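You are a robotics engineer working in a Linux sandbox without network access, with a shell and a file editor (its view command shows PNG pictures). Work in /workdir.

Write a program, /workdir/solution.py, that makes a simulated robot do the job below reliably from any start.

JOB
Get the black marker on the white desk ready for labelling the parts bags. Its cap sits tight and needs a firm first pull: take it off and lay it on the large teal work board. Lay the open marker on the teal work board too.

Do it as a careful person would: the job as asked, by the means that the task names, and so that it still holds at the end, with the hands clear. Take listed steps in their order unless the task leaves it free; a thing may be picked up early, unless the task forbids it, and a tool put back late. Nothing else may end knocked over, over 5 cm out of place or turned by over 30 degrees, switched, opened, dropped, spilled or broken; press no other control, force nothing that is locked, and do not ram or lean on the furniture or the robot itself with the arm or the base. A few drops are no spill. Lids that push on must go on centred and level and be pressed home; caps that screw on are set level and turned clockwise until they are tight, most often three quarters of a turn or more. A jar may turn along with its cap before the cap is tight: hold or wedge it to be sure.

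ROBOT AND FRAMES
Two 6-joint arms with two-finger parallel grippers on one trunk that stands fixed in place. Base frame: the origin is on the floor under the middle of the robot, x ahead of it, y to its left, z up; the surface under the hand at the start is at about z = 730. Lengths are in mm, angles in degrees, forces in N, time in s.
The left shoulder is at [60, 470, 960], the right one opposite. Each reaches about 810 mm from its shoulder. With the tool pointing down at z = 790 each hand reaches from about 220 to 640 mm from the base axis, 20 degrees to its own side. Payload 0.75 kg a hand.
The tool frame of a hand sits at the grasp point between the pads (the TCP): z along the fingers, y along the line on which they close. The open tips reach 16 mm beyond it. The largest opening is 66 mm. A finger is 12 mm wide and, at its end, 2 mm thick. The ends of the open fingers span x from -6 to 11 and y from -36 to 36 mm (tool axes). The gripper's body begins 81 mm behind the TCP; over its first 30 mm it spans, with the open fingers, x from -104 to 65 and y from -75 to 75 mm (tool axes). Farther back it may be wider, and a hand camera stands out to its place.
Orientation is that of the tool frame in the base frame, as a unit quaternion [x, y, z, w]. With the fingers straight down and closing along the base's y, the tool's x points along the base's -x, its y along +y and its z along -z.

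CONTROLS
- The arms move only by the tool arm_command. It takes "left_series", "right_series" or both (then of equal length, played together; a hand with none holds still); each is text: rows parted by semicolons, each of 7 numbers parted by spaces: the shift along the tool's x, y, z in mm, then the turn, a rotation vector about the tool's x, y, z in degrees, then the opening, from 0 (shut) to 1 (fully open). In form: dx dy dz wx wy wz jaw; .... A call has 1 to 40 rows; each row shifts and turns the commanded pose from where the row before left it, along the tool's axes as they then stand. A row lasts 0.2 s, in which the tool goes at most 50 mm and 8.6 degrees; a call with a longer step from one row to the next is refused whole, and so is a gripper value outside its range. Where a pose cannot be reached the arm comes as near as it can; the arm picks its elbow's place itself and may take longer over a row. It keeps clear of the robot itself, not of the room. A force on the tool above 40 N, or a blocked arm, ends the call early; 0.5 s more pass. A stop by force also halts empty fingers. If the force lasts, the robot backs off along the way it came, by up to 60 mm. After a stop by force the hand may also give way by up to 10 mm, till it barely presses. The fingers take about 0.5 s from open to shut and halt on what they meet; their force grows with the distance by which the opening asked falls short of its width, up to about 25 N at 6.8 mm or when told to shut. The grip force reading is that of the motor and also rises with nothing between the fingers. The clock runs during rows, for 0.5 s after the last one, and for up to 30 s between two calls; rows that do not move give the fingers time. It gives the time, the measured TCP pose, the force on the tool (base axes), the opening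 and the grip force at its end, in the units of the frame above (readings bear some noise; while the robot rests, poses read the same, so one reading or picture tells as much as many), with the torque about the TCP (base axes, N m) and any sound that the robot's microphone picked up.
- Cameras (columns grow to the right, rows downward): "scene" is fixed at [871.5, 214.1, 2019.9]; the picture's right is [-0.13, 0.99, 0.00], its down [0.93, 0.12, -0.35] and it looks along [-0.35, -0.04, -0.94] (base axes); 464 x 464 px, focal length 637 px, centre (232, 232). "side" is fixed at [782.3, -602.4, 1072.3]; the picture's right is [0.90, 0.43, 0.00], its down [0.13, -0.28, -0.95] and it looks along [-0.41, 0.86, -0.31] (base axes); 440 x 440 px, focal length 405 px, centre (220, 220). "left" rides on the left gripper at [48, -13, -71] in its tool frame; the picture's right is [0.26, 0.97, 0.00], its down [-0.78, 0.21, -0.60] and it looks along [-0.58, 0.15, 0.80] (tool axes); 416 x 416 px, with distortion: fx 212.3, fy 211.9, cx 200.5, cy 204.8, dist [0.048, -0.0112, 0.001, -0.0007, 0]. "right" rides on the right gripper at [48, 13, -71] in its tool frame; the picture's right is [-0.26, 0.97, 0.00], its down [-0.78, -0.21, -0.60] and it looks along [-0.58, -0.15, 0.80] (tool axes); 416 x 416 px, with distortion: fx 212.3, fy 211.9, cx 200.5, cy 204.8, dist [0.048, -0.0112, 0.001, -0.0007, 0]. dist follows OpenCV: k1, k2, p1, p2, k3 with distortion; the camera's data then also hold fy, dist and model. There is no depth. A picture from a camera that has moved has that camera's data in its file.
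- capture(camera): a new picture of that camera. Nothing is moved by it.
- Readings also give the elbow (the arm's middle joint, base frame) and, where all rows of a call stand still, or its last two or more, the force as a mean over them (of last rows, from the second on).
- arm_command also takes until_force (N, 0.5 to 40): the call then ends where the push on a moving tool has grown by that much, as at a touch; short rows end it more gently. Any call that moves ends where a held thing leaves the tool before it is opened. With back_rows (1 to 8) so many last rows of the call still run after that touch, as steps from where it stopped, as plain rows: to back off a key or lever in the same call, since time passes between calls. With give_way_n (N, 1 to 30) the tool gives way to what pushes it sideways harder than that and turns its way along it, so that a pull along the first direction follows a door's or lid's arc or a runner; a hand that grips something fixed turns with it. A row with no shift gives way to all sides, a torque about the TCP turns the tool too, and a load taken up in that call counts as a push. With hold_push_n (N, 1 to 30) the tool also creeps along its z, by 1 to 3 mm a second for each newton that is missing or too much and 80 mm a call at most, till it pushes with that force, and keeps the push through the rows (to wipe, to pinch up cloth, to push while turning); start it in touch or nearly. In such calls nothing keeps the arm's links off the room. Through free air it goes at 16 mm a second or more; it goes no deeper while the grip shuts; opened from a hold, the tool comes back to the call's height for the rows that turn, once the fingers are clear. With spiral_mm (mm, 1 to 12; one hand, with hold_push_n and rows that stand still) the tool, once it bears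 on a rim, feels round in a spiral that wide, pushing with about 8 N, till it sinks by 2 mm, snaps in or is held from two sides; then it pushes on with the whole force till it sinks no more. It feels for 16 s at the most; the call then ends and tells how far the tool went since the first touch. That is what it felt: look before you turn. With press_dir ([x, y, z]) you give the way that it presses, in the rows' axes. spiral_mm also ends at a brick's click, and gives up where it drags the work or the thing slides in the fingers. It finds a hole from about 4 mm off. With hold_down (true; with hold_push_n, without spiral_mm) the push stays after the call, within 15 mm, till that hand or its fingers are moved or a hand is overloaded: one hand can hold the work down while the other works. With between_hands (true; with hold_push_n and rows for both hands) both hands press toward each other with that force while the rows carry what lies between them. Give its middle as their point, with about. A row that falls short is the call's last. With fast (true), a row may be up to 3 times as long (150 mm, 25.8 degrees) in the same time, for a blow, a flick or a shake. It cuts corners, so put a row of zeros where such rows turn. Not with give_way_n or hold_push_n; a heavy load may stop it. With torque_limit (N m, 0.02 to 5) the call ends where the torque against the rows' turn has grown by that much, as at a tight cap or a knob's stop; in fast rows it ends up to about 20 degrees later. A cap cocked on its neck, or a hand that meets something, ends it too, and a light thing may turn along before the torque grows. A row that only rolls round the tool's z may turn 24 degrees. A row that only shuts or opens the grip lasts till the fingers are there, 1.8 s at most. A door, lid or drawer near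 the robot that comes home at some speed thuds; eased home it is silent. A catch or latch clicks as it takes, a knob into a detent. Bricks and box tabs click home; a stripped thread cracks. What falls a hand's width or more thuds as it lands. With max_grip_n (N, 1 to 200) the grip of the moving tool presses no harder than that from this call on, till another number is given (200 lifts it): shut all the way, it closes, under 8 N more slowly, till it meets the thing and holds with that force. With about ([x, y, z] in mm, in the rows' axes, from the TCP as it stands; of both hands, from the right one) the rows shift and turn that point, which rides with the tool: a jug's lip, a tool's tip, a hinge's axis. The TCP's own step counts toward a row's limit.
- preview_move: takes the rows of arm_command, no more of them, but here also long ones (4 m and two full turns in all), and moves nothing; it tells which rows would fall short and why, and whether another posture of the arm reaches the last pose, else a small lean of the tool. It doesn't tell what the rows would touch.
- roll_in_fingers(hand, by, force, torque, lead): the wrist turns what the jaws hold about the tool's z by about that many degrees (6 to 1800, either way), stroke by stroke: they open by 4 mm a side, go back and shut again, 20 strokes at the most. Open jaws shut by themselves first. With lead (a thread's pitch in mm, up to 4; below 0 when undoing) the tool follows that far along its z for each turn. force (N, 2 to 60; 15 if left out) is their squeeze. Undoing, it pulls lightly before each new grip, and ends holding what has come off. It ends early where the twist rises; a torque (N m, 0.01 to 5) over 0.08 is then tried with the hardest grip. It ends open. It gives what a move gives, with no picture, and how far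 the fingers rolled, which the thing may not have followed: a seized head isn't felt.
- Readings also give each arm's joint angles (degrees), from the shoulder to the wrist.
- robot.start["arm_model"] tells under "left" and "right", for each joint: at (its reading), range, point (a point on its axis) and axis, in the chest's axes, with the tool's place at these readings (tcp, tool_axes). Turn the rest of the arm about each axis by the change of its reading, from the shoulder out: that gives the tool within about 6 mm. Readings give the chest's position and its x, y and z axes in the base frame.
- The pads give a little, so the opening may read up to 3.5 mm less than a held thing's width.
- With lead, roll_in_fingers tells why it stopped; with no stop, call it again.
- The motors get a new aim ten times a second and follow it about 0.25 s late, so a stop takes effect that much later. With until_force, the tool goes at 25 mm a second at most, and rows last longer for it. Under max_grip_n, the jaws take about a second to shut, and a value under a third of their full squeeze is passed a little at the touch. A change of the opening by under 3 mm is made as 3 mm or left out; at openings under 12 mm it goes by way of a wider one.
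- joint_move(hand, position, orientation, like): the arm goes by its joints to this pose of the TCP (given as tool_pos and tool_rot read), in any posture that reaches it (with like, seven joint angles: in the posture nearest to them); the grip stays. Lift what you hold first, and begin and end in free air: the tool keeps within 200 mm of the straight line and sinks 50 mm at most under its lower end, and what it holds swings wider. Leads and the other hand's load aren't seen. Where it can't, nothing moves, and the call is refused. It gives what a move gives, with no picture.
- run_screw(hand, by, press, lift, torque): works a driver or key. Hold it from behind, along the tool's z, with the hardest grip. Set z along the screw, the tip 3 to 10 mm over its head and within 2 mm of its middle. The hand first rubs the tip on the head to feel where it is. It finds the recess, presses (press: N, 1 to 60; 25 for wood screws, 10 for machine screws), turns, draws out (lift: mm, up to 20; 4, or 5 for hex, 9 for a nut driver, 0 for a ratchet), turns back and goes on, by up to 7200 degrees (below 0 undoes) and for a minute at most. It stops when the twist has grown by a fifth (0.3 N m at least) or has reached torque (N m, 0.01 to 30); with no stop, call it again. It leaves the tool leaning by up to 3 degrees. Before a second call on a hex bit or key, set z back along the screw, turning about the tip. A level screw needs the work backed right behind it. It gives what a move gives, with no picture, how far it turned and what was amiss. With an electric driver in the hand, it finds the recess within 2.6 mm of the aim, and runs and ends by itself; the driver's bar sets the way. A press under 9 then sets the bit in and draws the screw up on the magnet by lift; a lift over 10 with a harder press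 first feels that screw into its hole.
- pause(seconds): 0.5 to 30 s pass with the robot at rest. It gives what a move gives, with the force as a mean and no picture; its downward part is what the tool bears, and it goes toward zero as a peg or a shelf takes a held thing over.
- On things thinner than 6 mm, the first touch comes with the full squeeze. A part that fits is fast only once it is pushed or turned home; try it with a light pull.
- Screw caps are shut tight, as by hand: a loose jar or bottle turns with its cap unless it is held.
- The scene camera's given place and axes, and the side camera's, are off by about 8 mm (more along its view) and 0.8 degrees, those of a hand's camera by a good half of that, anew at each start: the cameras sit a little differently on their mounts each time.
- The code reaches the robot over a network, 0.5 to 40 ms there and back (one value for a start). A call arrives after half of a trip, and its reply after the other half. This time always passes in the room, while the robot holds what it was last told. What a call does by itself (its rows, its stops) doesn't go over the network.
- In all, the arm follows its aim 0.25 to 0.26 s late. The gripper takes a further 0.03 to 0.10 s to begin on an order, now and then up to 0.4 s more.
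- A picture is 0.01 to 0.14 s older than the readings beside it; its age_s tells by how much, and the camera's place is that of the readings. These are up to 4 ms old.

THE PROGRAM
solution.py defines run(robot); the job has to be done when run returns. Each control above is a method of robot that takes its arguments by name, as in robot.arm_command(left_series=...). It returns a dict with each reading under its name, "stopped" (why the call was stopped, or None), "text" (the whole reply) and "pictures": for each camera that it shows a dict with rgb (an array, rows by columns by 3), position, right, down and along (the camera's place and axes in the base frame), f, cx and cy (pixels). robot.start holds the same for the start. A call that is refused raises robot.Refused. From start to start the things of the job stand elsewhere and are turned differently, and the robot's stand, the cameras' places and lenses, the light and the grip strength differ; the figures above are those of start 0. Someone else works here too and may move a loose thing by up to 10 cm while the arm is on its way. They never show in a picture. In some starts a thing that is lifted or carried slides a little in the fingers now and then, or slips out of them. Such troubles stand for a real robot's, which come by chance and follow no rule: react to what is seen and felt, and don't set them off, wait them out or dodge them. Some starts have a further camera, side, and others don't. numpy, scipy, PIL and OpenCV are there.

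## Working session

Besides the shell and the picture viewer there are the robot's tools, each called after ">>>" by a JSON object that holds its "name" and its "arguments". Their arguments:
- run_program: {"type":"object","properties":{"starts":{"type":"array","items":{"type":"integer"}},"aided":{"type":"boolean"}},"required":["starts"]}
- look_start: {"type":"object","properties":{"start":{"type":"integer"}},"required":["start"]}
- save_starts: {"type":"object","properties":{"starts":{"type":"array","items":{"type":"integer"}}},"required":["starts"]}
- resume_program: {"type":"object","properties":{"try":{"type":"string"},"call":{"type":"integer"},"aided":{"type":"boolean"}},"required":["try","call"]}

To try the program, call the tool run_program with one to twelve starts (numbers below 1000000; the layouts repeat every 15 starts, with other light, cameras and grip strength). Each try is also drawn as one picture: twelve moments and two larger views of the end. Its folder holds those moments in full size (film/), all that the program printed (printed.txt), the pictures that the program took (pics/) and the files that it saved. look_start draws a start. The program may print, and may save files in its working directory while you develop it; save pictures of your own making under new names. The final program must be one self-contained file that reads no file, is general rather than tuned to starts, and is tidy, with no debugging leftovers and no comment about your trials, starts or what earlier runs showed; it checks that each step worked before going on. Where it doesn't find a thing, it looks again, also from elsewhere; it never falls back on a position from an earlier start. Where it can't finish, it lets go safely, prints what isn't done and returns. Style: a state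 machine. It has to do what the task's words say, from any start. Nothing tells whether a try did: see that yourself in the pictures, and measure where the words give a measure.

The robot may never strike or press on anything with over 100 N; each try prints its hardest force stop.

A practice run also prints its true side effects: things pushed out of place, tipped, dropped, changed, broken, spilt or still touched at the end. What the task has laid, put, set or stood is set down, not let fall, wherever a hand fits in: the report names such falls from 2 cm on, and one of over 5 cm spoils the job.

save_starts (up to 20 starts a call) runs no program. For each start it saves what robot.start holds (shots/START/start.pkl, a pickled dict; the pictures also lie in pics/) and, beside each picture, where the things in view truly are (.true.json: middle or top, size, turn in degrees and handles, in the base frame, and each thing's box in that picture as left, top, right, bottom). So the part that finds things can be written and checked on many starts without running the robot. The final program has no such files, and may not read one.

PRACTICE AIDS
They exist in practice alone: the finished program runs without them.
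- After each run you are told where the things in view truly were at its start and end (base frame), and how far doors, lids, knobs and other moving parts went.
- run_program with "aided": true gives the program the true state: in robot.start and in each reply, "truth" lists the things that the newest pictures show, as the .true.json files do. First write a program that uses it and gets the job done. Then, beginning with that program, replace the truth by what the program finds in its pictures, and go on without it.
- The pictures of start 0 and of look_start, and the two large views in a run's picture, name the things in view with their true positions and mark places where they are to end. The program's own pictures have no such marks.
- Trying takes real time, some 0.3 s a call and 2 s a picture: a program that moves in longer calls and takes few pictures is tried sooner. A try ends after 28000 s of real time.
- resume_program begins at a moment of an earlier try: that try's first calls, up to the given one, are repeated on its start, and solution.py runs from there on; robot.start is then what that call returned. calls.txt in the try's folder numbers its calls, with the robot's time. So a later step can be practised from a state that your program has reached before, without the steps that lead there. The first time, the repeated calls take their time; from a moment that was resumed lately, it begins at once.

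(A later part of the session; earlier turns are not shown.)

```bash
cd /workdir; cat runs/007_start0/trace.txt | cut -c1-190 | sed -n '8,200p'
```

```text
    > find_thing Shape(name='marker', length=137.0, flare=1.15) [c=[387.8  18.5] h=92.2 L=136.0 w=9.8 ew=[ 9.5 11.1] free=(True, True) q=0.99] share=0.00 misfit=0.07 (0.2s)
    > align ('right', array([-2., 16.])) (0.0s)
    #6 r t=12.2 d=[  4.4  21.9 -63.5] toe=[392.  -21.  785.1] h=92.3 ln=35.2 rl=0.3 F=[-11.2 -10.8   4.9] w=66.0 g=0.0 
    #7 r t=13.1 d=[ -2.4  -2.3 -15.1] toe=[392.2 -19.1 774.5] h=92.9 ln=35.8 rl=0.7 F=[1.6 0.  5.7] w=66.0 g=0.1 
    #8 r t=13.8 d=[-2.7 -4.3 -4.6] toe=[390.3 -20.9 770.3] h=93.3 ln=36.2 rl=0.9 F=[3.4 4.2 5.2] w=66.0 g=0.0 
    #9 r t=14.6 d=[-0.8 -2.3 -0. ] toe=[389.4 -26.1 766.6] h=91.7 ln=34.6 rl=0.1 F=[-0.4  0.1  2. ] w=66.0 g=0.1 
    #10 r t=15.3 d=[ 0.1  2.7 -0. ] toe=[388.  -27.  764.7] h=91.3 ln=34.3 rl=-0.4 F=[-13.5 -12.9   4.7] w=66.0 g=0.0 
    #11 r t=16.0 d=[ 1.5  3.6 -0. ] toe=[389.2 -23.2 765.2] h=91.3 ln=34.3 rl=-0.4 F=[-13.6 -12.8   4.8] w=66.0 g=0.0 
    # 12 capture right log 12
    > aim [c=[385.8  15.3] h=92.3 L=128.0 w=9.9 ew=[ 9.7 11. ] free=(True, False) q=0.96] want=[387.3 -22.7] miss=[-1.9  0.5] (0.1s)
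    #13 r t=17.4 d=[-1.9  0.5 -9.2] toe=[385.7 -21.7 755.6] h=91.2 ln=34.2 rl=-0.8 F=[ -8.9 -10.3   6.2] w=31.9 g=0.0 
    #14 r t=18.1 d=[-1. -1. -4.] toe=[385.9 -21.1 753.1] h=91.4 ln=34.4 rl=-0.6 F=[-6.2 -6.4  5.4] w=31.9 g=0.0 
    #15 r t=18.9 d=[ 0.8 -1.  -3. ] toe=[385.2 -22.2 749.9] h=91.4 ln=34.1 rl=-0.8 F=[-9.8 -9.   4.7] w=31.9 g=0.0 
    #16 r t=19.6 d=[ 1.2 -0.3 -3. ] toe=[385.2 -23.5 745. ] h=91.4 ln=34.1 rl=-1.1 F=[-9.5 -9.2  6. ] w=31.9 g=0.1 
    #17 r t=20.4 d=[ 1.2  0.5 -3. ] toe=[386.4 -22.8 742.5] h=91.4 ln=34.1 rl=-1.1 F=[-12.8 -11.1   6.5] w=31.9 g=0.1 
    #18 r t=21.1 d=[ 0.5  0.1 -3. ] toe=[387.2 -23.5 739.8] h=91.4 ln=34.1 rl=-1.1 F=[-10.6  -8.4   6.2] w=31.9 g=0.1 
    #19 r t=21.8 d=[ 0.   0.5 -3. ] toe=[387.1 -23.4 736.9] h=91.2 ln=34.0 rl=-1.3 F=[-11.5 -10.5   8. ] w=31.9 g=0.0 
    #20 r t=22.6 d=[ 0.1  0.4 -3. ] toe=[387.1 -23.2 734.1] h=91.2 ln=34.0 rl=-1.3 F=[-10.  -11.6   6.8] w=31.9 g=0.0 
    #21 r t=23.3 d=[ 0.1  0.3 -3. ] toe=[387.3 -23.  731.7] h=91.2 ln=34.0 rl=-1.3 F=[-10.2 -11.1   7.5] w=31.9 g=0.1 
    #22 r t=24.0 d=[ 0.   0.2 -3. ] toe=[388.  -22.7 728.3] h=91.1 ln=34.1 rl=-1.3 F=[-11.6 -11.8   8. ] w=31.9 g=0.1 
    #23 r t=24.8 d=[-0.4  0.  -3. ] toe=[389.1 -21.9 728.2] h=91.2 ln=34.2 rl=-1.1 F=[-13.  -13.9  11.6] w=31.6 g=0.1 
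    #24 r t=25.6 d=[-0.8 -0.8 -3. ] toe=[390.1 -21.2 727.9] h=91.4 ln=34.3 rl=-0.8 F=[-11.9 -13.   10.9] w=31.5 g=0.1 
    #25 r t=26.4 d=[2.7 2.7 9.5] toe=[390.  -21.2 728. ] h=91.5 ln=34.2 rl=-0.8 F=[-9.7 -9.3  3.9] w=31.6 g=0.2 
    #26 r t=27.1 d=[1.1 1.1 4. ] toe=[390.4 -20.5 728.1] h=91.3 ln=34.1 rl=-0.7 F=[-2.9 -4.3  0.7] w=31.9 g=0.1 
    #27 r t=27.8 d=[1.1 1.1 4. ] toe=[390.7 -19.9 728.5] h=91.3 ln=34.3 rl=-0.7 F=[ 1.2 -1.6 -1.2] w=31.9 g=0.1 
    # 28 capture right log 28
    > aim [c=[385.    1.6] h=92.2 L=101.0 w=10.1 ew=[10.1 10.3] free=(True, False) q=0.88] want=[386.  -22.9] miss=[-4.7 -3. ] (0.1s)
    #29 r t=28.9 d=[ 5.4  5.4 19.9] toe=[393.6 -16.8 737.8] h=92.1 ln=35.0 rl=0.3 F=[ 4.   1.7 -8.2] w=31.9 g=0.0 
    #30 r t=29.8 d=[-0.2 -0.1 16.7] toe=[397.  -14.  758.6] h=92.5 ln=35.5 rl=1.0 F=[ 10.8  10.  -10.3] w=31.9 g=0.1 
    #31 r t=30.7 d=[-11.   -8.9  -2.5] toe=[386.4 -23.1 756.5] h=92.4 ln=35.4 rl=0.6 F=[ 13.8  12.7 -10. ] w=31.9 g=0.1 
    #32 r t=31.5 d=[-1. -1. -4.] toe=[385.4 -23.3 756.3] h=92.3 ln=35.5 rl=0.7 F=[ 5.6  5.8 -7.7] w=31.9 g=0.1 
    #33 r t=32.2 d=[-1. -1. -4.] toe=[385.3 -23.6 756.2] h=92.4 ln=35.4 rl=0.6 F=[ 4.   4.  -3.9] w=31.9 g=0.0 
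    #34 r t=33.0 d=[-1. -1. -4.] toe=[385.3 -23.6 756.2] h=92.4 ln=35.6 rl=0.6 F=[ 3.1  3.9 -1.2] w=31.9 g=0.1 
    #35 r t=33.7 d=[-1. -1. -4.] toe=[385.3 -24.1 755.6] h=92.2 ln=35.2 rl=0.6 F=[-2.5 -2.5  1.1] w=31.9 g=0.1 
    #36 r t=34.4 d=[-1. -1. -4.] toe=[385.  -23.9 755.6] h=92.2 ln=35.3 rl=0.5 F=[4.1 2.6 1.8] w=31.9 g=0.1 
    #37 r t=35.2 d=[-1.  -1.  -3.9] toe=[384.1 -25.5 752. ] h=92.1 ln=35.0 rl=0.3 F=[-5.9 -5.8  3.7] w=31.9 g=0.1 
    #38 r t=35.9 d=[ 1.1  1.5 -3. ] toe=[383.8 -25.9 746.7] h=91.9 ln=34.6 rl=-0.0 F=[-12.9 -12.7   5.6] w=31.9 g=0.0 
    #39 r t=36.6 d=[ 1.3  1.8 -3. ] toe=[385.  -24.9 743.4] h=91.8 ln=34.6 rl=-0.1 F=[-11.7 -11.3   6.8] w=31.9 g=0.1 
    #40 r t=37.4 d=[ 0.6  1.2 -3. ] toe=[384.2 -24.2 739.7] h=91.8 ln=34.6 rl=-0.2 F=[-10.1 -11.4   7.1] w=31.9 g=0.1 
    #41 r t=38.1 d=[ 1.1  0.7 -3. ] toe=[383.9 -23.5 736.5] h=91.7 ln=34.6 rl=-0.3 F=[-10.6 -10.7   7.2] w=31.9 g=0.0 
    #42 r t=38.9 d=[ 1.2  0.4 -3. ] toe=[384.5 -23.2 733.6] h=91.8 ln=34.6 rl=-0.2 F=[-11.1 -11.5   8.2] w=31.9 g=0.0 
    #43 r t=39.6 d=[ 0.9  0.1 -3. ] toe=[385.2 -22.2 730.5] h=91.9 ln=34.6 rl=-0.3 F=[-10.2 -10.8   6.7] w=31.9 g=0.0 
    #44 r t=40.3 d=[ 0.5 -0.4 -3. ] toe=[385.5 -21.7 728. ] h=92.0 ln=34.7 rl=-0.2 F=[-9.9 -9.2  7.7] w=31.9 g=0.2 
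    #45 r t=41.1 d=[ 0.3 -0.7 -3. ] toe=[386.7 -21.7 727.8] h=92.2 ln=34.9 rl=-0.1 F=[-10.6 -11.7  11.4] w=31.5 g=0.0 
    #46 r t=41.8 d=[-0.9 -0.8 -3. ] toe=[387.3 -21.3 727.8] h=91.9 ln=35.1 rl=-0.2 F=[-12.3 -13.8  14.6] w=31.0 g=0.1 
    #47 r t=42.6 d=[2.8 2.8 9.7] toe=[387.3 -21.  727.8] h=92.2 ln=34.7 rl=0.0 F=[-3.2 -2.7  0.8] w=31.8 g=0.5 
    #48 r t=43.5 d=[1.1 1.1 4. ] toe=[388.9 -20.5 728.3] h=92.0 ln=34.9 rl=0.2 F=[-4.  -3.2  0.2] w=31.9 g=0.0 
    #49 r t=44.3 d=[1.1 1.1 4. ] toe=[388.8 -20.4 728.7] h=92.3 ln=35.1 rl=0.2 F=[-2.3 -1.7 -0.2] w=31.9 g=0.0 
    # 50 capture right log 50
    > aim [c=[384.5   2.1] h=92.3 L=101.0 w=10.1 ew=[10.  10.2] free=(True, False) q=0.95] want=[385.5 -22.4] miss=[-3.4 -2. ] (0.1s)
    #51 r t=45.6 d=[0. 0. 0.] toe=[389.7 -19.6 729.6] h=92.1 ln=35.3 rl=0.2 F=[-1.5 -1.3 -0.1] w=8.5 g=24.8 
    #52 l t=48.1 d=[  64.4 -229.9   -0.1] toe=[389.2  37.7 842.1] h=-88.2 ln=34.4 rl=-0.5 F=[-10.1  10.8   3.1] w=66.0 g=0.1 
    # 53 capture left log 53
    > camera_offset (array([-3. , -7. , -7.5]), 0.746791394425721) (0.2s)
    > aim [c=[396.5  23. ] h=-91.4 L=139.0 w=10.2 ew=[11.4 20.5] free=(True, True) q=0.78] want=[396.9  37.5] miss=[ 7.7 -0.2] (0.3s)
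    #54 l t=49.9 d=[  7.9  -1.  -57.3] toe=[396.1  34.5 785.7] h=-91.2 ln=35.3 rl=0.0 F=[-11.    9.    4.4] w=66.0 g=0.1 
    #55 l t=50.9 d=[  0.8   3.  -15.7] toe=[397.7  35.7 772.4] h=-91.3 ln=35.5 rl=0.0 F=[-6.1  4.9  5.7] w=66.0 g=0.0 
    #56 l t=51.6 d=[-0.8  1.8 -2.4] toe=[399.3  35.5 772. ] h=-91.4 ln=35.8 rl=-0.3 F=[ 2.4 -2.6  4.6] w=66.0 g=0.0 
    #57 l t=52.3 d=[-2.4  2.  -2. ] toe=[397.2  38.  767.9] h=-91.2 ln=35.6 rl=-0.2 F=[ 4.3 -3.5  4. ] w=66.0 g=0.0 
    # 58 capture left log 58
    > camera_offset (array([-4. , -6.2, -6.8]), 0.7853064006318918) (0.2s)
    > aim [c=[392.9   8.3] h=-91.6 L=165.0 w=10.5 ew=[11.6  7.2] free=(True, False) q=0.66] want=[393.6  35.8] miss=[-3.6 -2.2] (0.3s)
    #59 l t=53.5 d=[ -3.5  -2.2 -11.9] toe=[395.2  36.3 758.5] h=-91.5 ln=35.9 rl=-0.5 F=[ 3.8 -0.5  4.5] w=31.9 g=0.1 
    #60 l t=54.3 d=[-1.5 -0.5 -2.5] toe=[393.3  35.3 755.5] h=-91.5 ln=35.9 rl=-0.5 F=[ 3.  -1.5  4.9] w=31.9 g=0.0 
    #61 l t=55.0 d=[-1.1  1.  -3.9] toe=[392.2  36.8 750.9] h=-91.6 ln=35.6 rl=-0.3 F=[0.7 0.1 4. ] w=31.9 g=0.1 
    #62 l t=55.8 d=[ 0.9 -0.6 -3. ] toe=[390.8  37.8 747.2] h=-91.3 ln=35.2 rl=0.1 F=[-3.2  4.2  5.4] w=31.9 g=0.1 
    #63 l t=56.5 d=[ 1.7 -1.2 -3. ] toe=[390.5  38.1 742.6] h=-91.0 ln=35.1 rl=0.4 F=[-9.1  8.3  6.5] w=31.9 g=0.1 
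    #64 l t=57.2 d=[ 1.9 -1.4 -3. ] toe=[391.2  37.1 738.9] h=-90.6 ln=35.2 rl=0.5 F=[-9.4  9.4  6.8] w=31.9 g=0.1 
    #65 l t=58.0 d=[ 1.5 -0.8 -3. ] toe=[392.5  35.9 736.5] h=-90.6 ln=35.2 rl=0.5 F=[-10.8   8.4   6. ] w=31.9 g=0.1 
    #66 l t=58.7 d=[ 0.7 -0.1 -3. ] toe=[392.9  35.3 733. ] h=-90.6 ln=35.2 rl=0.6 F=[-9.   8.6  7.1] w=31.9 g=0.1 
    #67 l t=59.5 d=[ 0.5  0.3 -3. ] toe=[394.   34.9 730.2] h=-90.8 ln=35.2 rl=0.5 F=[-7.8  8.   7.2] w=31.9 g=0.1 
    #68 l t=60.2 d=[-0.2  0.5 -3. ] toe=[394.5  35.2 727.1] h=-90.8 ln=35.2 rl=0.6 F=[-9.6  8.3  7.7] w=31.9 g=0.1 
    #69 l t=60.9 d=[-0.5  0.3 -3. ] toe=[395.3  34.5 726.1] h=-90.9 ln=35.3 rl=0.2 F=[-3.4  2.8  5.5] w=31.9 g=0.1 
    #70 l t=61.7 d=[-0.9  0.8 -3. ] toe=[395.8  34.1 725.6] h=-91.1 ln=35.6 rl=0.1 F=[-7.3  4.7  7.5] w=31.9 g=0.0 
    #71 l t=62.4 d=[-0.9  0.8 -3. ] toe=[396.   34.1 725.5] h=-91.1 ln=35.5 rl=0.1 F=[-6.1  3.7  9.4] w=31.9 g=0.1 
    #72 l t=63.3 d=[ 3.5 -3.2 11.2] toe=[396.   34.  725.5] h=-90.8 ln=35.5 rl=0.3 F=[-1.9  0.8  2.2] w=31.8 g=0.1 
    #73 l t=64.1 d=[ 1.2 -1.1  3.9] toe=[396.   34.2 725.5] h=-91.0 ln=35.1 rl=0.3 F=[-6.4  4.1 -0.3] w=31.9 g=0.1 
    #74 l t=64.9 d=[ 1.2 -1.1  4. ] toe=[396.7  33.4 726.5] h=-90.6 ln=35.5 rl=0.3 F=[ 2.8 -2.9 -2.8] w=31.9 g=0.0 
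    # 75 capture left log 75
    > aim [c=[391.9  24.3] h=-91.6 L=140.0 w=11.5 ew=[13.3 19. ] free=(True, False) q=0.77] want=[392.4  39.3] miss=[-4.3  5.9] (0.1s)
    #76 l t=65.9 d=[ 5.7 -5.5 19.9] toe=[400.1  31.  737.6] h=-91.8 ln=36.0 rl=-0.8 F=[ 1.7 -2.9 -9.1] w=31.9 g=0.0 
    #77 l t=66.9 d=[-0.1  0.1 14.9] toe=[402.7  28.7 755.2] h=-92.2 ln=36.5 rl=-1.3 F=[ 10.9 -10.7 -10. ] w=31.9 g=0.2 
    #78 l t=67.8 d=[-10.   10.2   0.6] toe=[392.   39.1 754.9] h=-91.3 ln=35.1 rl=0.0 F=[ 10.7 -10.5  -9.1] w=31.9 g=0.1 
    #79 l t=68.5 d=[-1.1  1.  -4. ] toe=[390.9  39.9 754. ] h=-91.2 ln=34.9 rl=0.1 F=[ 5.1 -6.1 -7.5] w=31.9 g=0.1 
    #80 l t=69.3 d=[-1.1  1.  -4. ] toe=[390.8  39.9 754.1] h=-91.4 ln=35.1 rl=0.0 F=[ 7.8 -8.7 -4.8] w=31.9 g=0.1 
    #81 l t=70.0 d=[-1.1  1.  -4. ] toe=[389.9  40.9 754. ] h=-91.3 ln=34.9 rl=0.4 F=[-3.5  0.8 -1.4] w=31.9 g=0.0 
    #82 l t=70.9 d=[-1.1  1.  -4. ] toe=[390.2  40.9 754.1] h=-91.1 ln=35.0 rl=0.5 F=[1.  0.6 0.3] w=31.9 g=0.1 
    #83 l t=71.6 d=[-1.  1. -4.] toe=[390.7  41.5 753.7] h=-91.2 ln=34.6 rl=0.3 F=[-3.4  4.1  4.6] w=31.9 g=0.0 
    #84 l t=72.3 d=[ 1.  -1.3 -3. ] toe=[389.7  42.1 749. ] h=-91.1 ln=34.4 rl=0.6 F=[-9.7 10.7  5.4] w=31.9 g=0.1 
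    #85 l t=73.1 d=[ 1.6 -1.7 -3. ] toe=[390.3  41.5 745.7] h=-90.9 ln=34.3 rl=0.7 F=[-8.9  9.8  6.6] w=31.9 g=0.1 
    #86 l t=73.8 d=[ 1.2 -1.3 -3. ] toe=[392.9  39.6 742.7] h=-90.9 ln=34.4 rl=0.6 F=[-10.1   9.1   5.9] w=31.9 g=0.0 
    #87 l t=74.6 d=[-0.3 -0.2 -3. ] toe=[392.   39.2 739.5] h=-90.8 ln=34.3 rl=0.9 F=[-8.9  9.3  7.9] w=31.9 g=0.0 
    #88 l t=75.3 d=[ 0.2  0.1 -3. ] toe=[392.   39.  736.8] h=-90.8 ln=34.3 rl=0.9 F=[-9.4  9.1  6.8] w=31.9 g=0.1 
    #89 l t=76.0 d=[ 0.2  0.2 -3. ] toe=[391.7  38.8 733.8] h=-91.0 ln=34.3 rl=0.8 F=[-9.   9.7  6.8] w=31.9 g=0.0 
    #90 l t=76.8 d=[ 0.4  0.3 -3. ] toe=[391.7  38.9 730.3] h=-91.0 ln=34.3 rl=0.8 F=[-9.2 10.   6.4] w=31.9 g=0.0 
    #91 l t=77.5 d=[ 0.4  0.2 -3. ] toe=[392.1  38.5 728.2] h=-91.0 ln=34.3 rl=0.8 F=[-9.5  8.1  7.3] w=31.9 g=0.1 
    #92 l t=78.2 d=[ 0.2  0.5 -3. ] toe=[392.2  38.7 725.6] h=-91.1 ln=34.5 rl=0.8 F=[-6.9  7.7  6.1] w=31.9 g=0.0 
    #93 l t=79.0 d=[ 0.1  0.4 -3. ] toe=[392.9  38.3 725.6] h=-91.2 ln=34.7 rl=0.7 F=[-10.7  11.5  11.2] w=31.3 g=0.0 
    #94 l t=79.7 d=[-0.9  0.8 -3. ] toe=[393.9  37.6 725.3] h=-91.4 ln=35.0 rl=0.4 F=[-5.7  8.3 12.4] w=31.2 g=0.1 
    #95 l t=80.5 d=[ 2.9 -2.7  9.6] toe=[394.1  37.5 725.3] h=-91.3 ln=35.0 rl=0.4 F=[-1.8  2.4  4.8] w=31.3 g=0.1 
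    #96 l t=81.4 d=[ 1.2 -1.1  4. ] toe=[394.5  37.1 725.7] h=-91.3 ln=34.8 rl=0.4 F=[-4.5  2.5  0.6] w=31.9 g=0.1 
    #97 l t=82.1 d=[ 1.2 -1.1  4. ] toe=[395.   37.1 726.5] h=-91.3 ln=34.9 rl=0.4 F=[-1.4  1.7 -1.4] w=31.9 g=0.1 
    # 98 capture left log 98
    > aim [c=[392.5  27.1] h=-91.9 L=135.0 w=11.6 ew=[13.3 17.3] free=(True, False) q=0.87] want=[392.9  39.6] miss=[-2.1  2.5] (0.1s)
    #99 l t=83.4 d=[0. 0. 0.] toe=[394.3  36.5 726.3] h=-91.9 ln=34.8 rl=0.1 F=[-3.8  3.8  0. ] w=8.7 g=25.4 
    #100 l t=84.1 d=[ 1.2 -1.1  4. ] toe=[394.1  36.1 726.4] h=-92.2 ln=34.7 rl=-0.0 F=[-1.5 -0.1 -2.9] w=8.7 g=24.8 
    #100 r t=84.1 d=[1.1 1.1 4. ] toe=[393.2 -20.  732.6] h=92.0 ln=35.3 rl=0.4 F=[-1.3 -1.9 -3.8] w=8.5 g=24.8 
    #101 l t=84.8 d=[ 1.2 -1.1  4. ] toe=[395.1  36.1 727. ] h=-92.5 ln=35.1 rl=-0.2 F=[ 9.  -7.4 -6.4] w=8.7 g=25.3 
    #101 r t=84.8 d=[1.1 1.1 4. ] toe=[394.4 -19.7 733.3] h=92.2 ln=35.4 rl=0.7 F=[ 5.2  2.3 -6.3] w=8.5 g=24.6 
    #102 l t=85.6 d=[ 1.2 -1.1  4. ] toe=[395.5  36.3 727.5] h=-92.2 ln=35.2 rl=-0.1 F=[ 6.  -6.9 -8.4] w=8.5 g=24.7 
    #102 r t=85.6 d=[1.1 1.1 4. ] toe=[394.9 -19.7 733.8] h=92.3 ln=35.5 rl=0.8 F=[10.7  7.3 -8.9] w=8.5 g=25.5 
    #103 l t=86.3 d=[ 2.6 -2.4  8.7] toe=[398.3  36.  732.9] h=-92.3 ln=35.3 rl=-0.5 F=[ 0.8 -1.8 -9.7] w=8.5 g=25.4 
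    #103 r t=86.3 d=[2.4 2.4 8.9] toe=[397.9 -19.8 739.6] h=92.6 ln=35.7 rl=1.4 F=[ 9.6  5.2 -9.7] w=8.5 g=25.3 
    #104 l t=87.1 d=[-0.  0.  4.] toe=[400.2  36.2 737.4] h=-92.6 ln=35.5 rl=-0.9 F=[  8.   -5.8 -11.6] w=8.5 g=25.3 
    #104 r t=87.1 d=[-0.  0.  4.] toe=[399.9 -19.6 744.3] h=92.7 ln=35.7 rl=1.7 F=[ 9.1  4.1 -8.9] w=8.5 g=25.0 
    #105 l t=87.8 d=[-0.2  4.  -1.1] toe=[399.7  36.8 739.5] h=-92.8 ln=35.7 rl=-0.9 F=[  9.9 -10.7 -12.1] w=8.5 g=24.9 
    #105 r t=87.8 d=[ 0.2 -4.  -1.6] toe=[399.5 -19.1 746.5] h=92.9 ln=36.0 rl=1.9 F=[13.5 11.8 -8.5] w=8.5 g=25.0 
    #106 l t=88.5 d=[-0.2  4.  -3.3] toe=[397.3  36.5 740.4] h=-92.9 ln=36.2 rl=-0.8 F=[ 10.9 -14.1 -10.6] w=8.5 g=25.3 
    #106 r t=88.5 d=[ 0.2 -3.9 -3.8] toe=[397.  -19.  747.5] h=93.1 ln=36.7 rl=1.8 F=[16.  15.5 -8.4] w=8.5 g=25.1 
    #107 l t=89.3 d=[-0.2  4.  -4. ] toe=[395.2  36.6 739.6] h=-93.1 ln=36.7 rl=-0.9 F=[ 10.6 -17.2  -9.9] w=8.5 g=25.1 
    #107 r t=89.3 d=[ 0.2 -4.  -4. ] toe=[394.9 -18.6 746.9] h=93.3 ln=37.1 rl=1.8 F=[14.6 19.4 -7.6] w=8.5 g=25.0 
    #108 l t=90.0 d=[-0.2  4.  -3.3] toe=[393.3  36.6 739.2] h=-93.5 ln=37.0 rl=-1.0 F=[ 10.5 -20.3 -10.5] w=8.5 g=24.0 
    #108 r t=90.0 d=[ 0.2 -4.  -4. ] toe=[393.1 -18.8 746.7] h=93.7 ln=37.5 rl=2.1 F=[13.9 22.  -7.5] w=8.5 g=24.8 
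    #109 l t=90.8 d=[-0.2  4.  -3. ] toe=[391.5  36.9 738.6] h=-93.7 ln=37.4 rl=-1.1 F=[ 11.8 -24.4  -9.6] w=8.5 g=24.7 
    #109 r t=90.8 d=[ 0.2 -4.  -4. ] toe=[391.6 -18.4 746.4] h=94.1 ln=37.9 rl=2.2 F=[15.6 26.  -6.9] w=8.5 g=25.1 
    #110 l t=91.5 d=[-0.2  4.  -2.3] toe=[389.2  37.6 738.7] h=-93.8 ln=37.7 rl=-1.1 F=[ 11.7 -28.5 -10.4] w=8.5 g=25.0 
    #110 r t=91.5 d=[ 0.2 -4.  -3.6] toe=[389.3 -18.2 746.6] h=94.5 ln=38.2 rl=2.3 F=[13.  29.  -6.1] w=8.5 g=24.8 
    #111 l t=92.2 d=[-0.2  4.  -2.5] toe=[387.2  38.9 737.6] h=-94.0 ln=37.9 rl=-1.1 F=[ 11.4 -29.6  -9.9] w=8.5 g=24.7 
    #111 r t=92.2 d=[ 0.2 -4.  -3.9] toe=[387.  -18.8 745.5] h=95.1 ln=38.5 rl=2.4 F=[10.4 30.  -5.4] w=8.7 g=24.2 
    #112 l t=93.0 d=[-0.2  4.  -1.3] toe=[384.9  40.6 737.2] h=-94.1 ln=38.0 rl=-1.1 F=[ 11.1 -30.8 -10.7] w=8.5 g=25.0 
    #112 r t=93.0 d=[ 0.2 -4.  -2.7] toe=[385.3 -19.3 744.4] h=95.4 ln=38.8 rl=2.5 F=[10.5 31.4 -3.4] w=8.5 g=24.7 
    #113 l t=93.7 d=[-0.2  4.  -0.9] toe=[386.2  44.4 736.2] h=-94.3 ln=38.0 rl=-1.2 F=[ 11.2 -31.4 -10. ] w=8.5 g=24.5 
    #113 r t=93.7 d=[ 0.2 -4.  -1.6] toe=[386.8 -23.7 742.2] h=95.4 ln=38.7 rl=2.5 F=[ 8.6 30.6 -5.7] w=8.7 g=25.2 
    #114 l t=94.5 d=[-0.2  4.  -0. ] toe=[385.   45.1 737.9] h=-94.5 ln=38.1 rl=-1.4 F=[  9.2 -34.3 -10.7] w=8.5 g=24.6 
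    #114 r t=94.5 d=[ 0.2 -4.  -0. ] toe=[384.4 -24.9 742.2] h=95.4 ln=38.9 rl=2.4 F=[12.4 34.7 -6.5] w=8.7 g=24.9 
    #115 l t=95.2 d=[-0.3  4.  -1.6] toe=[394.6  63.8 732.4] h=-93.4 ln=37.4 rl=-1.3 F=[ 7.6 -7.1 -6.1] w=8.5 g=24.9 
    #115 r t=95.2 d=[ 0.1 -4.   0.1] toe=[394.2 -45.4 735.5] h=94.3 ln=37.7 rl=2.4 F=[ 6.6  6.3 -2.8] w=0.0 g=19.4 
stop the marker left the right hand
    #116 l t=96.0 d=[-1.3  1.1 -4. ] toe=[400.8  71.9 730.8] h=-92.7 ln=37.0 rl=-1.5 F=[ 2.9 -1.3 -0.6] w=8.5 g=24.8 stopped in row 1 (right hand): the held thing left the tool; the commande
Setback: stopped in row 1 (right hand): the held thing left the tool; the commanded pose is now the measured one
    #117 r t=97.2 d=[0. 0. 0.] toe=[400.3 -54.7 732.8] h=93.6 ln=37.0 rl=2.4 F=[-1.6 -1.7  0.3] w=6.0 g=0.0 
    #118 r t=98.3 d=[0. 0. 0.] toe=[400.4 -54.5 733. ] h=93.6 ln=37.1 rl=2.4 F=[-1.3  0.1  0.7] w=31.9 g=0.1 
    #119 r t=99.5 d=[ 6.1  5.2 19.8] toe=[402.6 -52.7 739.5] h=94.0 ln=37.5 rl=2.9 F=[ 3.4  3.8 -8.3] w=31.9 g=0.1 
    #120 r t=100.6 d=[-0.3 -0.3 28. ] toe=[405.7 -49.5 770.2] h=94.4 ln=38.1 rl=3.6 F=[ 11.6  11.  -10. ] w=31.9 g=0.1 
    #121 r t=101.7 d=[ 1.1  0.4 69.8] toe=[401.9 -52.1 835.8] h=93.6 ln=37.8 rl=2.7 F=[-1.3 -0.1 -9. ] w=66.0 g=0.1 
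```

```bash
cd /workdir && cat build.sh && wc -l src/*.py dev/*.py && cat src/a_head.py src/b_vision.py
```

```text
#!/bin/sh
# build.sh [dev [scenario.py]]
cd /workdir; cat src/[a-e]_*.py > solution.py
[ -n "$1" ] && cat dev/hooks.py $2 >> solution.py
python3 -m py_compile solution.py
   66 src/a_head.py
  241 src/b_vision.py
  317 src/c_motion.py
  215 src/d_plan.py
  254 src/e_job.py
   52 dev/base.py
   25 dev/e1.py
   26 dev/e2.py
   14 dev/gm.py
   46 dev/hooks.py
   39 dev/kin.py
   19 dev/kt.py
   10 dev/mont.py
   26 dev/off.py
   17 dev/plan_t.py
   17 dev/s_tight.py
   25 dev/tip.py
   53 dev/tipfit.py
   22 dev/top.py
   26 dev/vt.py
 1510 total
"""Uncap the black marker, then lay the cap and the open marker on the teal work board.

One hand pins the barrel and the other the cap, both leaning apart so that each hand camera looks
straight down at its fingertips. The arms are soft and their readings are off by millimetres, so
hands are steered by their own cameras and heights are found by touch. The job is a state machine
(class Job); whatever fails leads back to setting things down and looking again.

Lengths are in mm and angles in degrees. A heading is a level direction, 0 ahead and 90 to the left.
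"""
from dataclasses import dataclass, replace
from enum import Enum, auto

import cv2
import numpy as np
from scipy.spatial.transform import Rotation

UP = np.array([0.0, 0.0, 1.0])

DESK_Z = 730.0
BOARD_Z = DESK_Z + 12.0
AXIS_HEIGHT = 5.5           # of a lying marker or cap

# The gripper, in its tool frame. The toe is the fingertips' lowest corner when the hand leans.
TOE = np.array([-1.0, 0.0, 16.0])
TIP_WIDTH = 9.6
TIP_THICKNESS = 2.9
FINGER_LOWER_EDGE = np.array([-0.185, 0.0, -1.0])
FINGER_OUTER_EDGE = np.array([0.218, 0.384, -1.0])
MAX_OPENING = 66.0


@dataclass(frozen=True)
class Shape:
    name: str
    length: float
    flare: float            # the front end's width over the tail's


CAPPED_MARKER = Shape("marker", 137.0, 1.15)
OPEN_MARKER = Shape("marker", 128.0, 0.65)
CAP = Shape("cap", 30.0, 1.0)


class Setback(Exception):
    """A step did not work."""


def unit(heading):
    return np.array([np.cos(np.radians(heading)), np.sin(np.radians(heading))])


def heading_of(vector):
    return float(np.degrees(np.arctan2(vector[1], vector[0])))


def wrap(angle):
    return (angle + 180.0) % 360.0 - 180.0


def ramp(value, low, high):
    return np.clip((value - low) / (high - low), 0.0, 1.0)


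def morph(image, operation, diameter):
    disc = cv2.getStructuringElement(cv2.MORPH_ELLIPSE, (diameter, diameter))
    return cv2.morphologyEx(image.astype(np.uint8), operation, disc) > 0


# ---------------------------------------------------------------------------------- seeing

def tealness(colour):
    """How much bluer than red a white-balanced colour is: desk 0, bags 0.1, board over 0.24."""
    return (colour[..., 2] - colour[..., 0]) / (colour[..., 2] + colour[..., 0] + 0.05)


class Grid:
    """Level points about a centre; the first index runs along a heading, the second to its left."""

    def __init__(self, centre, half_length, half_width, step, heading=0.0):
        self.centre, self.step = np.asarray(centre, float), step
        self.axes = np.array([unit(heading), unit(heading + 90)])
        self.along = np.arange(-round(half_length / step), round(half_length / step) + 1) * step
        self.across = np.arange(-round(half_width / step), round(half_width / step) + 1) * step
        local = np.stack(np.meshgrid(self.along, self.across, indexing="ij"), -1)
        self.xy = self.centre + local @ self.axes

    def moved(self, shift):
        return Grid(self.centre + shift, self.along[-1], self.across[-1], self.step, heading_of(self.axes[0]))

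    def read(self, image, xy):
        """The image's values at these places, with its border carried on outward."""
        local = (np.asarray(xy) - self.centre) @ self.axes.T
        index = np.rint((local - [self.along[0], self.across[0]]) / self.step).astype(int)
        index = np.clip(index, 0, np.array(image.shape[:2]) - 1)
        return image[index[..., 0], index[..., 1]]


class View:
    """A picture with its camera model."""

    def __init__(self, picture):
        self.rgb = np.asarray(picture["rgb"], np.float32)
        self.origin = np.array(picture["position"], float)
        self.axes = np.column_stack([picture["right"], picture["down"], picture["along"]])
        self.focal = np.array([picture["f"], picture.get("fy", picture["f"])])
        self.middle = np.array([picture["cx"], picture["cy"]])
        self.dist = np.asarray(picture.get("dist", np.zeros(5)), float)
        self.clear = np.ones(self.rgb.shape[:2], np.float32)
        self.white = self._desk_colour()

    def _desk_colour(self):
        pixels = self.rgb[::4, ::4].reshape(-1, 3)
        pale = pixels[(tealness(pixels) < 0.08) & (pixels.min(1) > 100)]
        if len(pale) < 0.03 * len(pixels):
            return np.full(3, 230.0, np.float32)
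        return np.median(pale[pale[:, 1] >= np.median(pale[:, 1])], 0)

    def project(self, points):
        ray = (points - self.origin) @ self.axes
        depth = np.maximum(ray[..., 2], 0.4 * np.hypot(ray[..., 0], ray[..., 1]) + 1e-6)
        x, y = ray[..., 0] / depth, ray[..., 1] / depth
        k1, k2, p1, p2, k3 = self.dist
        r2 = x * x + y * y
        gain = 1 + r2 * (k1 + r2 * (k2 + r2 * k3))
        bent = np.stack([x * gain + 2 * p1 * x * y + p2 * (r2 + 2 * x * x),
                         y * gain + 2 * p2 * x * y + p1 * (r2 + 2 * y * y)], -1)
        return bent * self.focal + self.middle

    def sample(self, xy, z):
        """White-balanced colours at these places on the level z, and which of them are in sight."""
        pixel = self.project(np.dstack([xy, np.full(xy.shape[:2], z)])).astype(np.float32)
        colour = cv2.remap(self.rgb, pixel, None, cv2.INTER_LINEAR) / self.white
        return colour, cv2.remap(self.clear, pixel, None, cv2.INTER_LINEAR) > 0.99

    def shifted(self, xy, z, new_z):
        """Where the line of sight through a place on one level meets another level."""
        return self.origin[:2] + (xy - self.origin[:2]) * (new_z - self.origin[2]) / (z - self.origin[2])

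    def hide(self, points):
        """Mark the outline of these points as blocking the view."""
        outline = cv2.convexHull(np.rint(self.project(points)).astype(np.int32))
        cv2.fillConvexPoly(self.clear, outline, 0.0)
        cv2.polylines(self.clear, [outline], True, 0.0, 7)


def finger_edges(side, opening, reach):
    """The three outline edges of one finger as (start, end) in the tool frame."""
    toe = TOE + [0, side * opening / 2, 0]
    upper = toe + [TIP_WIDTH, 0, 0]
    outer = upper + [0, side * TIP_THICKNESS, 0]
    return np.array([(upper, toe), (toe, toe + reach * FINGER_LOWER_EDGE),
                     (outer, outer + reach * FINGER_OUTER_EDGE * [1, side, 1])])


def camera_offset(view, position, axes, opening):
    """How far a hand camera sits from its given place (tool axes), from its view of the fingers.

    Returns the offset and the quality of the fit, from 0 to 1."""
    shade = np.log(cv2.GaussianBlur(view.rgb, (0, 0), 1.2).max(2) + 10)
    slope = np.dstack([cv2.Sobel(shade, -1, 1, 0), cv2.Sobel(shade, -1, 0, 1)]) / 8
    points, normals = [], []
    for side in (-1, 1):
        edges = position + finger_edges(side, opening, 26.0) @ axes.T
        inside = view.project(edges).mean((0, 1))
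        for start, end in edges:
            line = start + np.linspace(0.15, 0.85, 8)[:, None] * (end - start)
            first, last = view.project(line[[0, -1]])
            normal = unit(heading_of(last - first) + 90)
            points.extend(line)
            normals.extend([normal * np.sign((first - inside) @ normal)] * len(line))
    best, quality = np.zeros(3), 0.0
    for span, step in ((14.0, 1.0), (1.0, 0.25)):
        ticks = np.arange(-span, span + step / 2, step)
        offsets = best + np.stack(np.meshgrid(ticks, ticks, ticks), -1).reshape(-1, 3)
        pixel = view.project(np.array(points) - (offsets @ axes.T)[:, None]).astype(np.float32)
        outward = (cv2.remap(slope, pixel, None, cv2.INTER_LINEAR) * np.array(normals)).sum(-1)
        fit = np.tanh(outward / 0.12).mean(1)
        best, quality = offsets[fit.argmax()], float(fit.max())
    return best, quality


@dataclass
class Rod:
    """A thin black thing lying level: the marker, with or without its cap, or the cap."""
    ends: np.ndarray        # two places
    free: tuple             # whether each end is seen to end there
    end_widths: tuple
    width: float
    quality: float

    @property
    def centre(self):
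        return self.ends.mean(0)

    @property
    def length(self):
        return float(np.linalg.norm(self.ends[1] - self.ends[0]))

    @property
    def heading(self):
        return heading_of(self.ends[1] - self.ends[0])

    def flipped(self):
        return Rod(self.ends[::-1], self.free[::-1], self.end_widths[::-1], self.width, self.quality)

    def facing(self, heading):
        return self if abs(wrap(self.heading - heading)) <= 90 else self.flipped()

    def distance(self, xy):
        way = unit(self.heading)
        along = np.clip((xy - self.ends[0]) @ way, 0, self.length)
        return np.linalg.norm(xy - self.ends[0] - along[..., None] * way, axis=-1)


def blackness(view, grid, z):
    """How far each grid point is covered by something thin and black, its brightness, and sight."""
    colour, seen = view.sample(grid.xy, z)
    kernel = np.ones((int(24 / grid.step) | 1,) * 2, np.uint8)

    def ground(image):
        spread = cv2.dilate(np.where(seen, image, 0).astype(np.float32), kernel)
        return cv2.erode(np.where(seen, spread, 9).astype(np.float32), kernel)

    smooth = cv2.GaussianBlur(colour, (0, 0), 1.0 / grid.step)
    bright, teal = colour.max(2), tealness(smooth)
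    darker = ramp(1 - bright / (ground(smooth.max(2)) + 1e-3), 0.1, 0.6)
    teal_ground = ground(teal)
    on_board = ramp(teal_ground, 0.16, 0.24)
    greyer = ramp(1 - teal / np.maximum(teal_ground, 0.1), 0.15, 0.75)
    green = (smooth[..., 1] - smooth[..., [0, 2]].mean(2)) / (smooth[..., 1] + 0.1)
    on_desk = darker * (1 - ramp(green, 0.06, 0.12))
    cover = on_board * np.maximum(greyer, darker * (1 - ramp(teal, 0.5, 0.7))) + (1 - on_board) * on_desk
    return (cover * seen).astype(np.float32), bright, seen


def trace_rod(view, z, seed, heading):
    """Follow a black stripe from a point on it to both of its ends."""
    rod = None
    for limit in (14.0, 40.0, 170.0, 170.0):
        grid = Grid(seed, limit + 10, 24, 0.5, heading)
        cover, bright, seen = blackness(view, grid, z)
        cover = cv2.blur(cover, (1, 3))
        band = abs(grid.across) <= 10
        inner, across = cover[:, band], grid.across[band]
        solid = (inner[:, abs(across) <= 4].max(1) > 0.5) & (abs(grid.along) <= limit)
        solid = cv2.morphologyEx(solid.astype(np.uint8)[:, None], cv2.MORPH_CLOSE, np.ones((5, 1)))[:, 0]
        middle = len(solid) // 2
        if not solid[middle]:
            return None
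        first = middle - int(np.argmin(solid[middle::-1])) + 1
        last = middle + int(np.argmin(solid[middle:])) - 1
        span = slice(first, last + 1)
        filled = np.minimum(np.maximum.accumulate(inner[span], 1),
                            np.maximum.accumulate(inner[span, ::-1], 1)[:, ::-1])
        widths = filled.sum(1) * grid.step
        centres = filled @ across / np.maximum(filled.sum(1), 1e-3)
        along = grid.along[span]
        clean = (filled[:, [0, -1]].max(1) < 0.35) & seen[span][:, abs(grid.across) <= 8].all(1) & (widths > 5)
        if clean.sum() * grid.step < 12:
            return None
        good = clean
        for _ in range(3):
            slope, offset = np.polyfit(along[good], centres[good], 1)
            miss = abs(centres - offset - slope * along)
            good = clean & (miss <= max(0.8, np.median(miss[clean])))
        ends = np.array([seed + np.array([a, offset + slope * a]) @ grid.axes for a in along[[0, -1]]])
        core = abs(grid.across) <= 3
        shade = np.median(bright[span][:, core])
        beyond = [slice(max(first - 14, 0), first - 4), slice(last + 5, last + 15)]
        free = tuple(bool(seen[part][:, core].all() and np.median(bright[part][:, core]) > 1.3 * shade)
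                     for part in beyond)
        near_ends = [(gap > 3) & (gap < 22) for gap in (along - along[0], along[-1] - along)]
        quality = float(np.mean(clean & (miss < 1.6))) if shade < 0.5 else 0.0
        rod = Rod(ends, free, tuple(float(widths[part].mean()) for part in near_ends),
                  float(np.median(widths[clean])), quality)
        seed, heading = rod.centre, rod.heading
    return rod


def find_rods(view, z, centre, radius):
    """All straight black rods of about a marker's width within a radius of a place."""
    grid = Grid(centre, radius + 20, radius + 20, 2.0)
    cover = blackness(view, Grid(centre, radius + 20, radius + 20, 1.0), z)[0]
    cover = cv2.resize(cover, grid.xy.shape[1::-1], interpolation=cv2.INTER_AREA)
    patch = Grid((0, 0), 20, 20, grid.step).xy
    headings = np.arange(0, 180, 7.5)
    scores = []
    for heading in headings:
        along, across = patch @ unit(heading), patch @ unit(heading + 90)
        core, left, right = (
            cv2.filter2D(cover, -1, (mask / mask.sum()).astype(np.float32))
            for mask in (ramp(abs(across - shift), 4, 2) * ramp(abs(along), 14, 12) for shift in (0, 12, -12)))
        scores.append(core - np.maximum(left, right))
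    score, turn = np.max(scores, 0), np.argmax(scores, 0)
    score[np.linalg.norm(grid.xy - centre, axis=-1) > radius] = 0
    rods = []
    for _ in range(40):
        peak = np.unravel_index(score.argmax(), score.shape)
        if score[peak] < 0.45:
            break
        score[np.linalg.norm(grid.xy - grid.xy[peak], axis=-1) < 14] = 0
        rod = trace_rod(view, z, grid.xy[peak], headings[turn[peak]])
        if rod and rod.quality > 0.55 and 7 < rod.width < 16:
            score[rod.distance(grid.xy) < 10] = 0
            if all(other.distance(rod.centre) > 6 for other in rods):
                rods.append(rod)
    return rods
```

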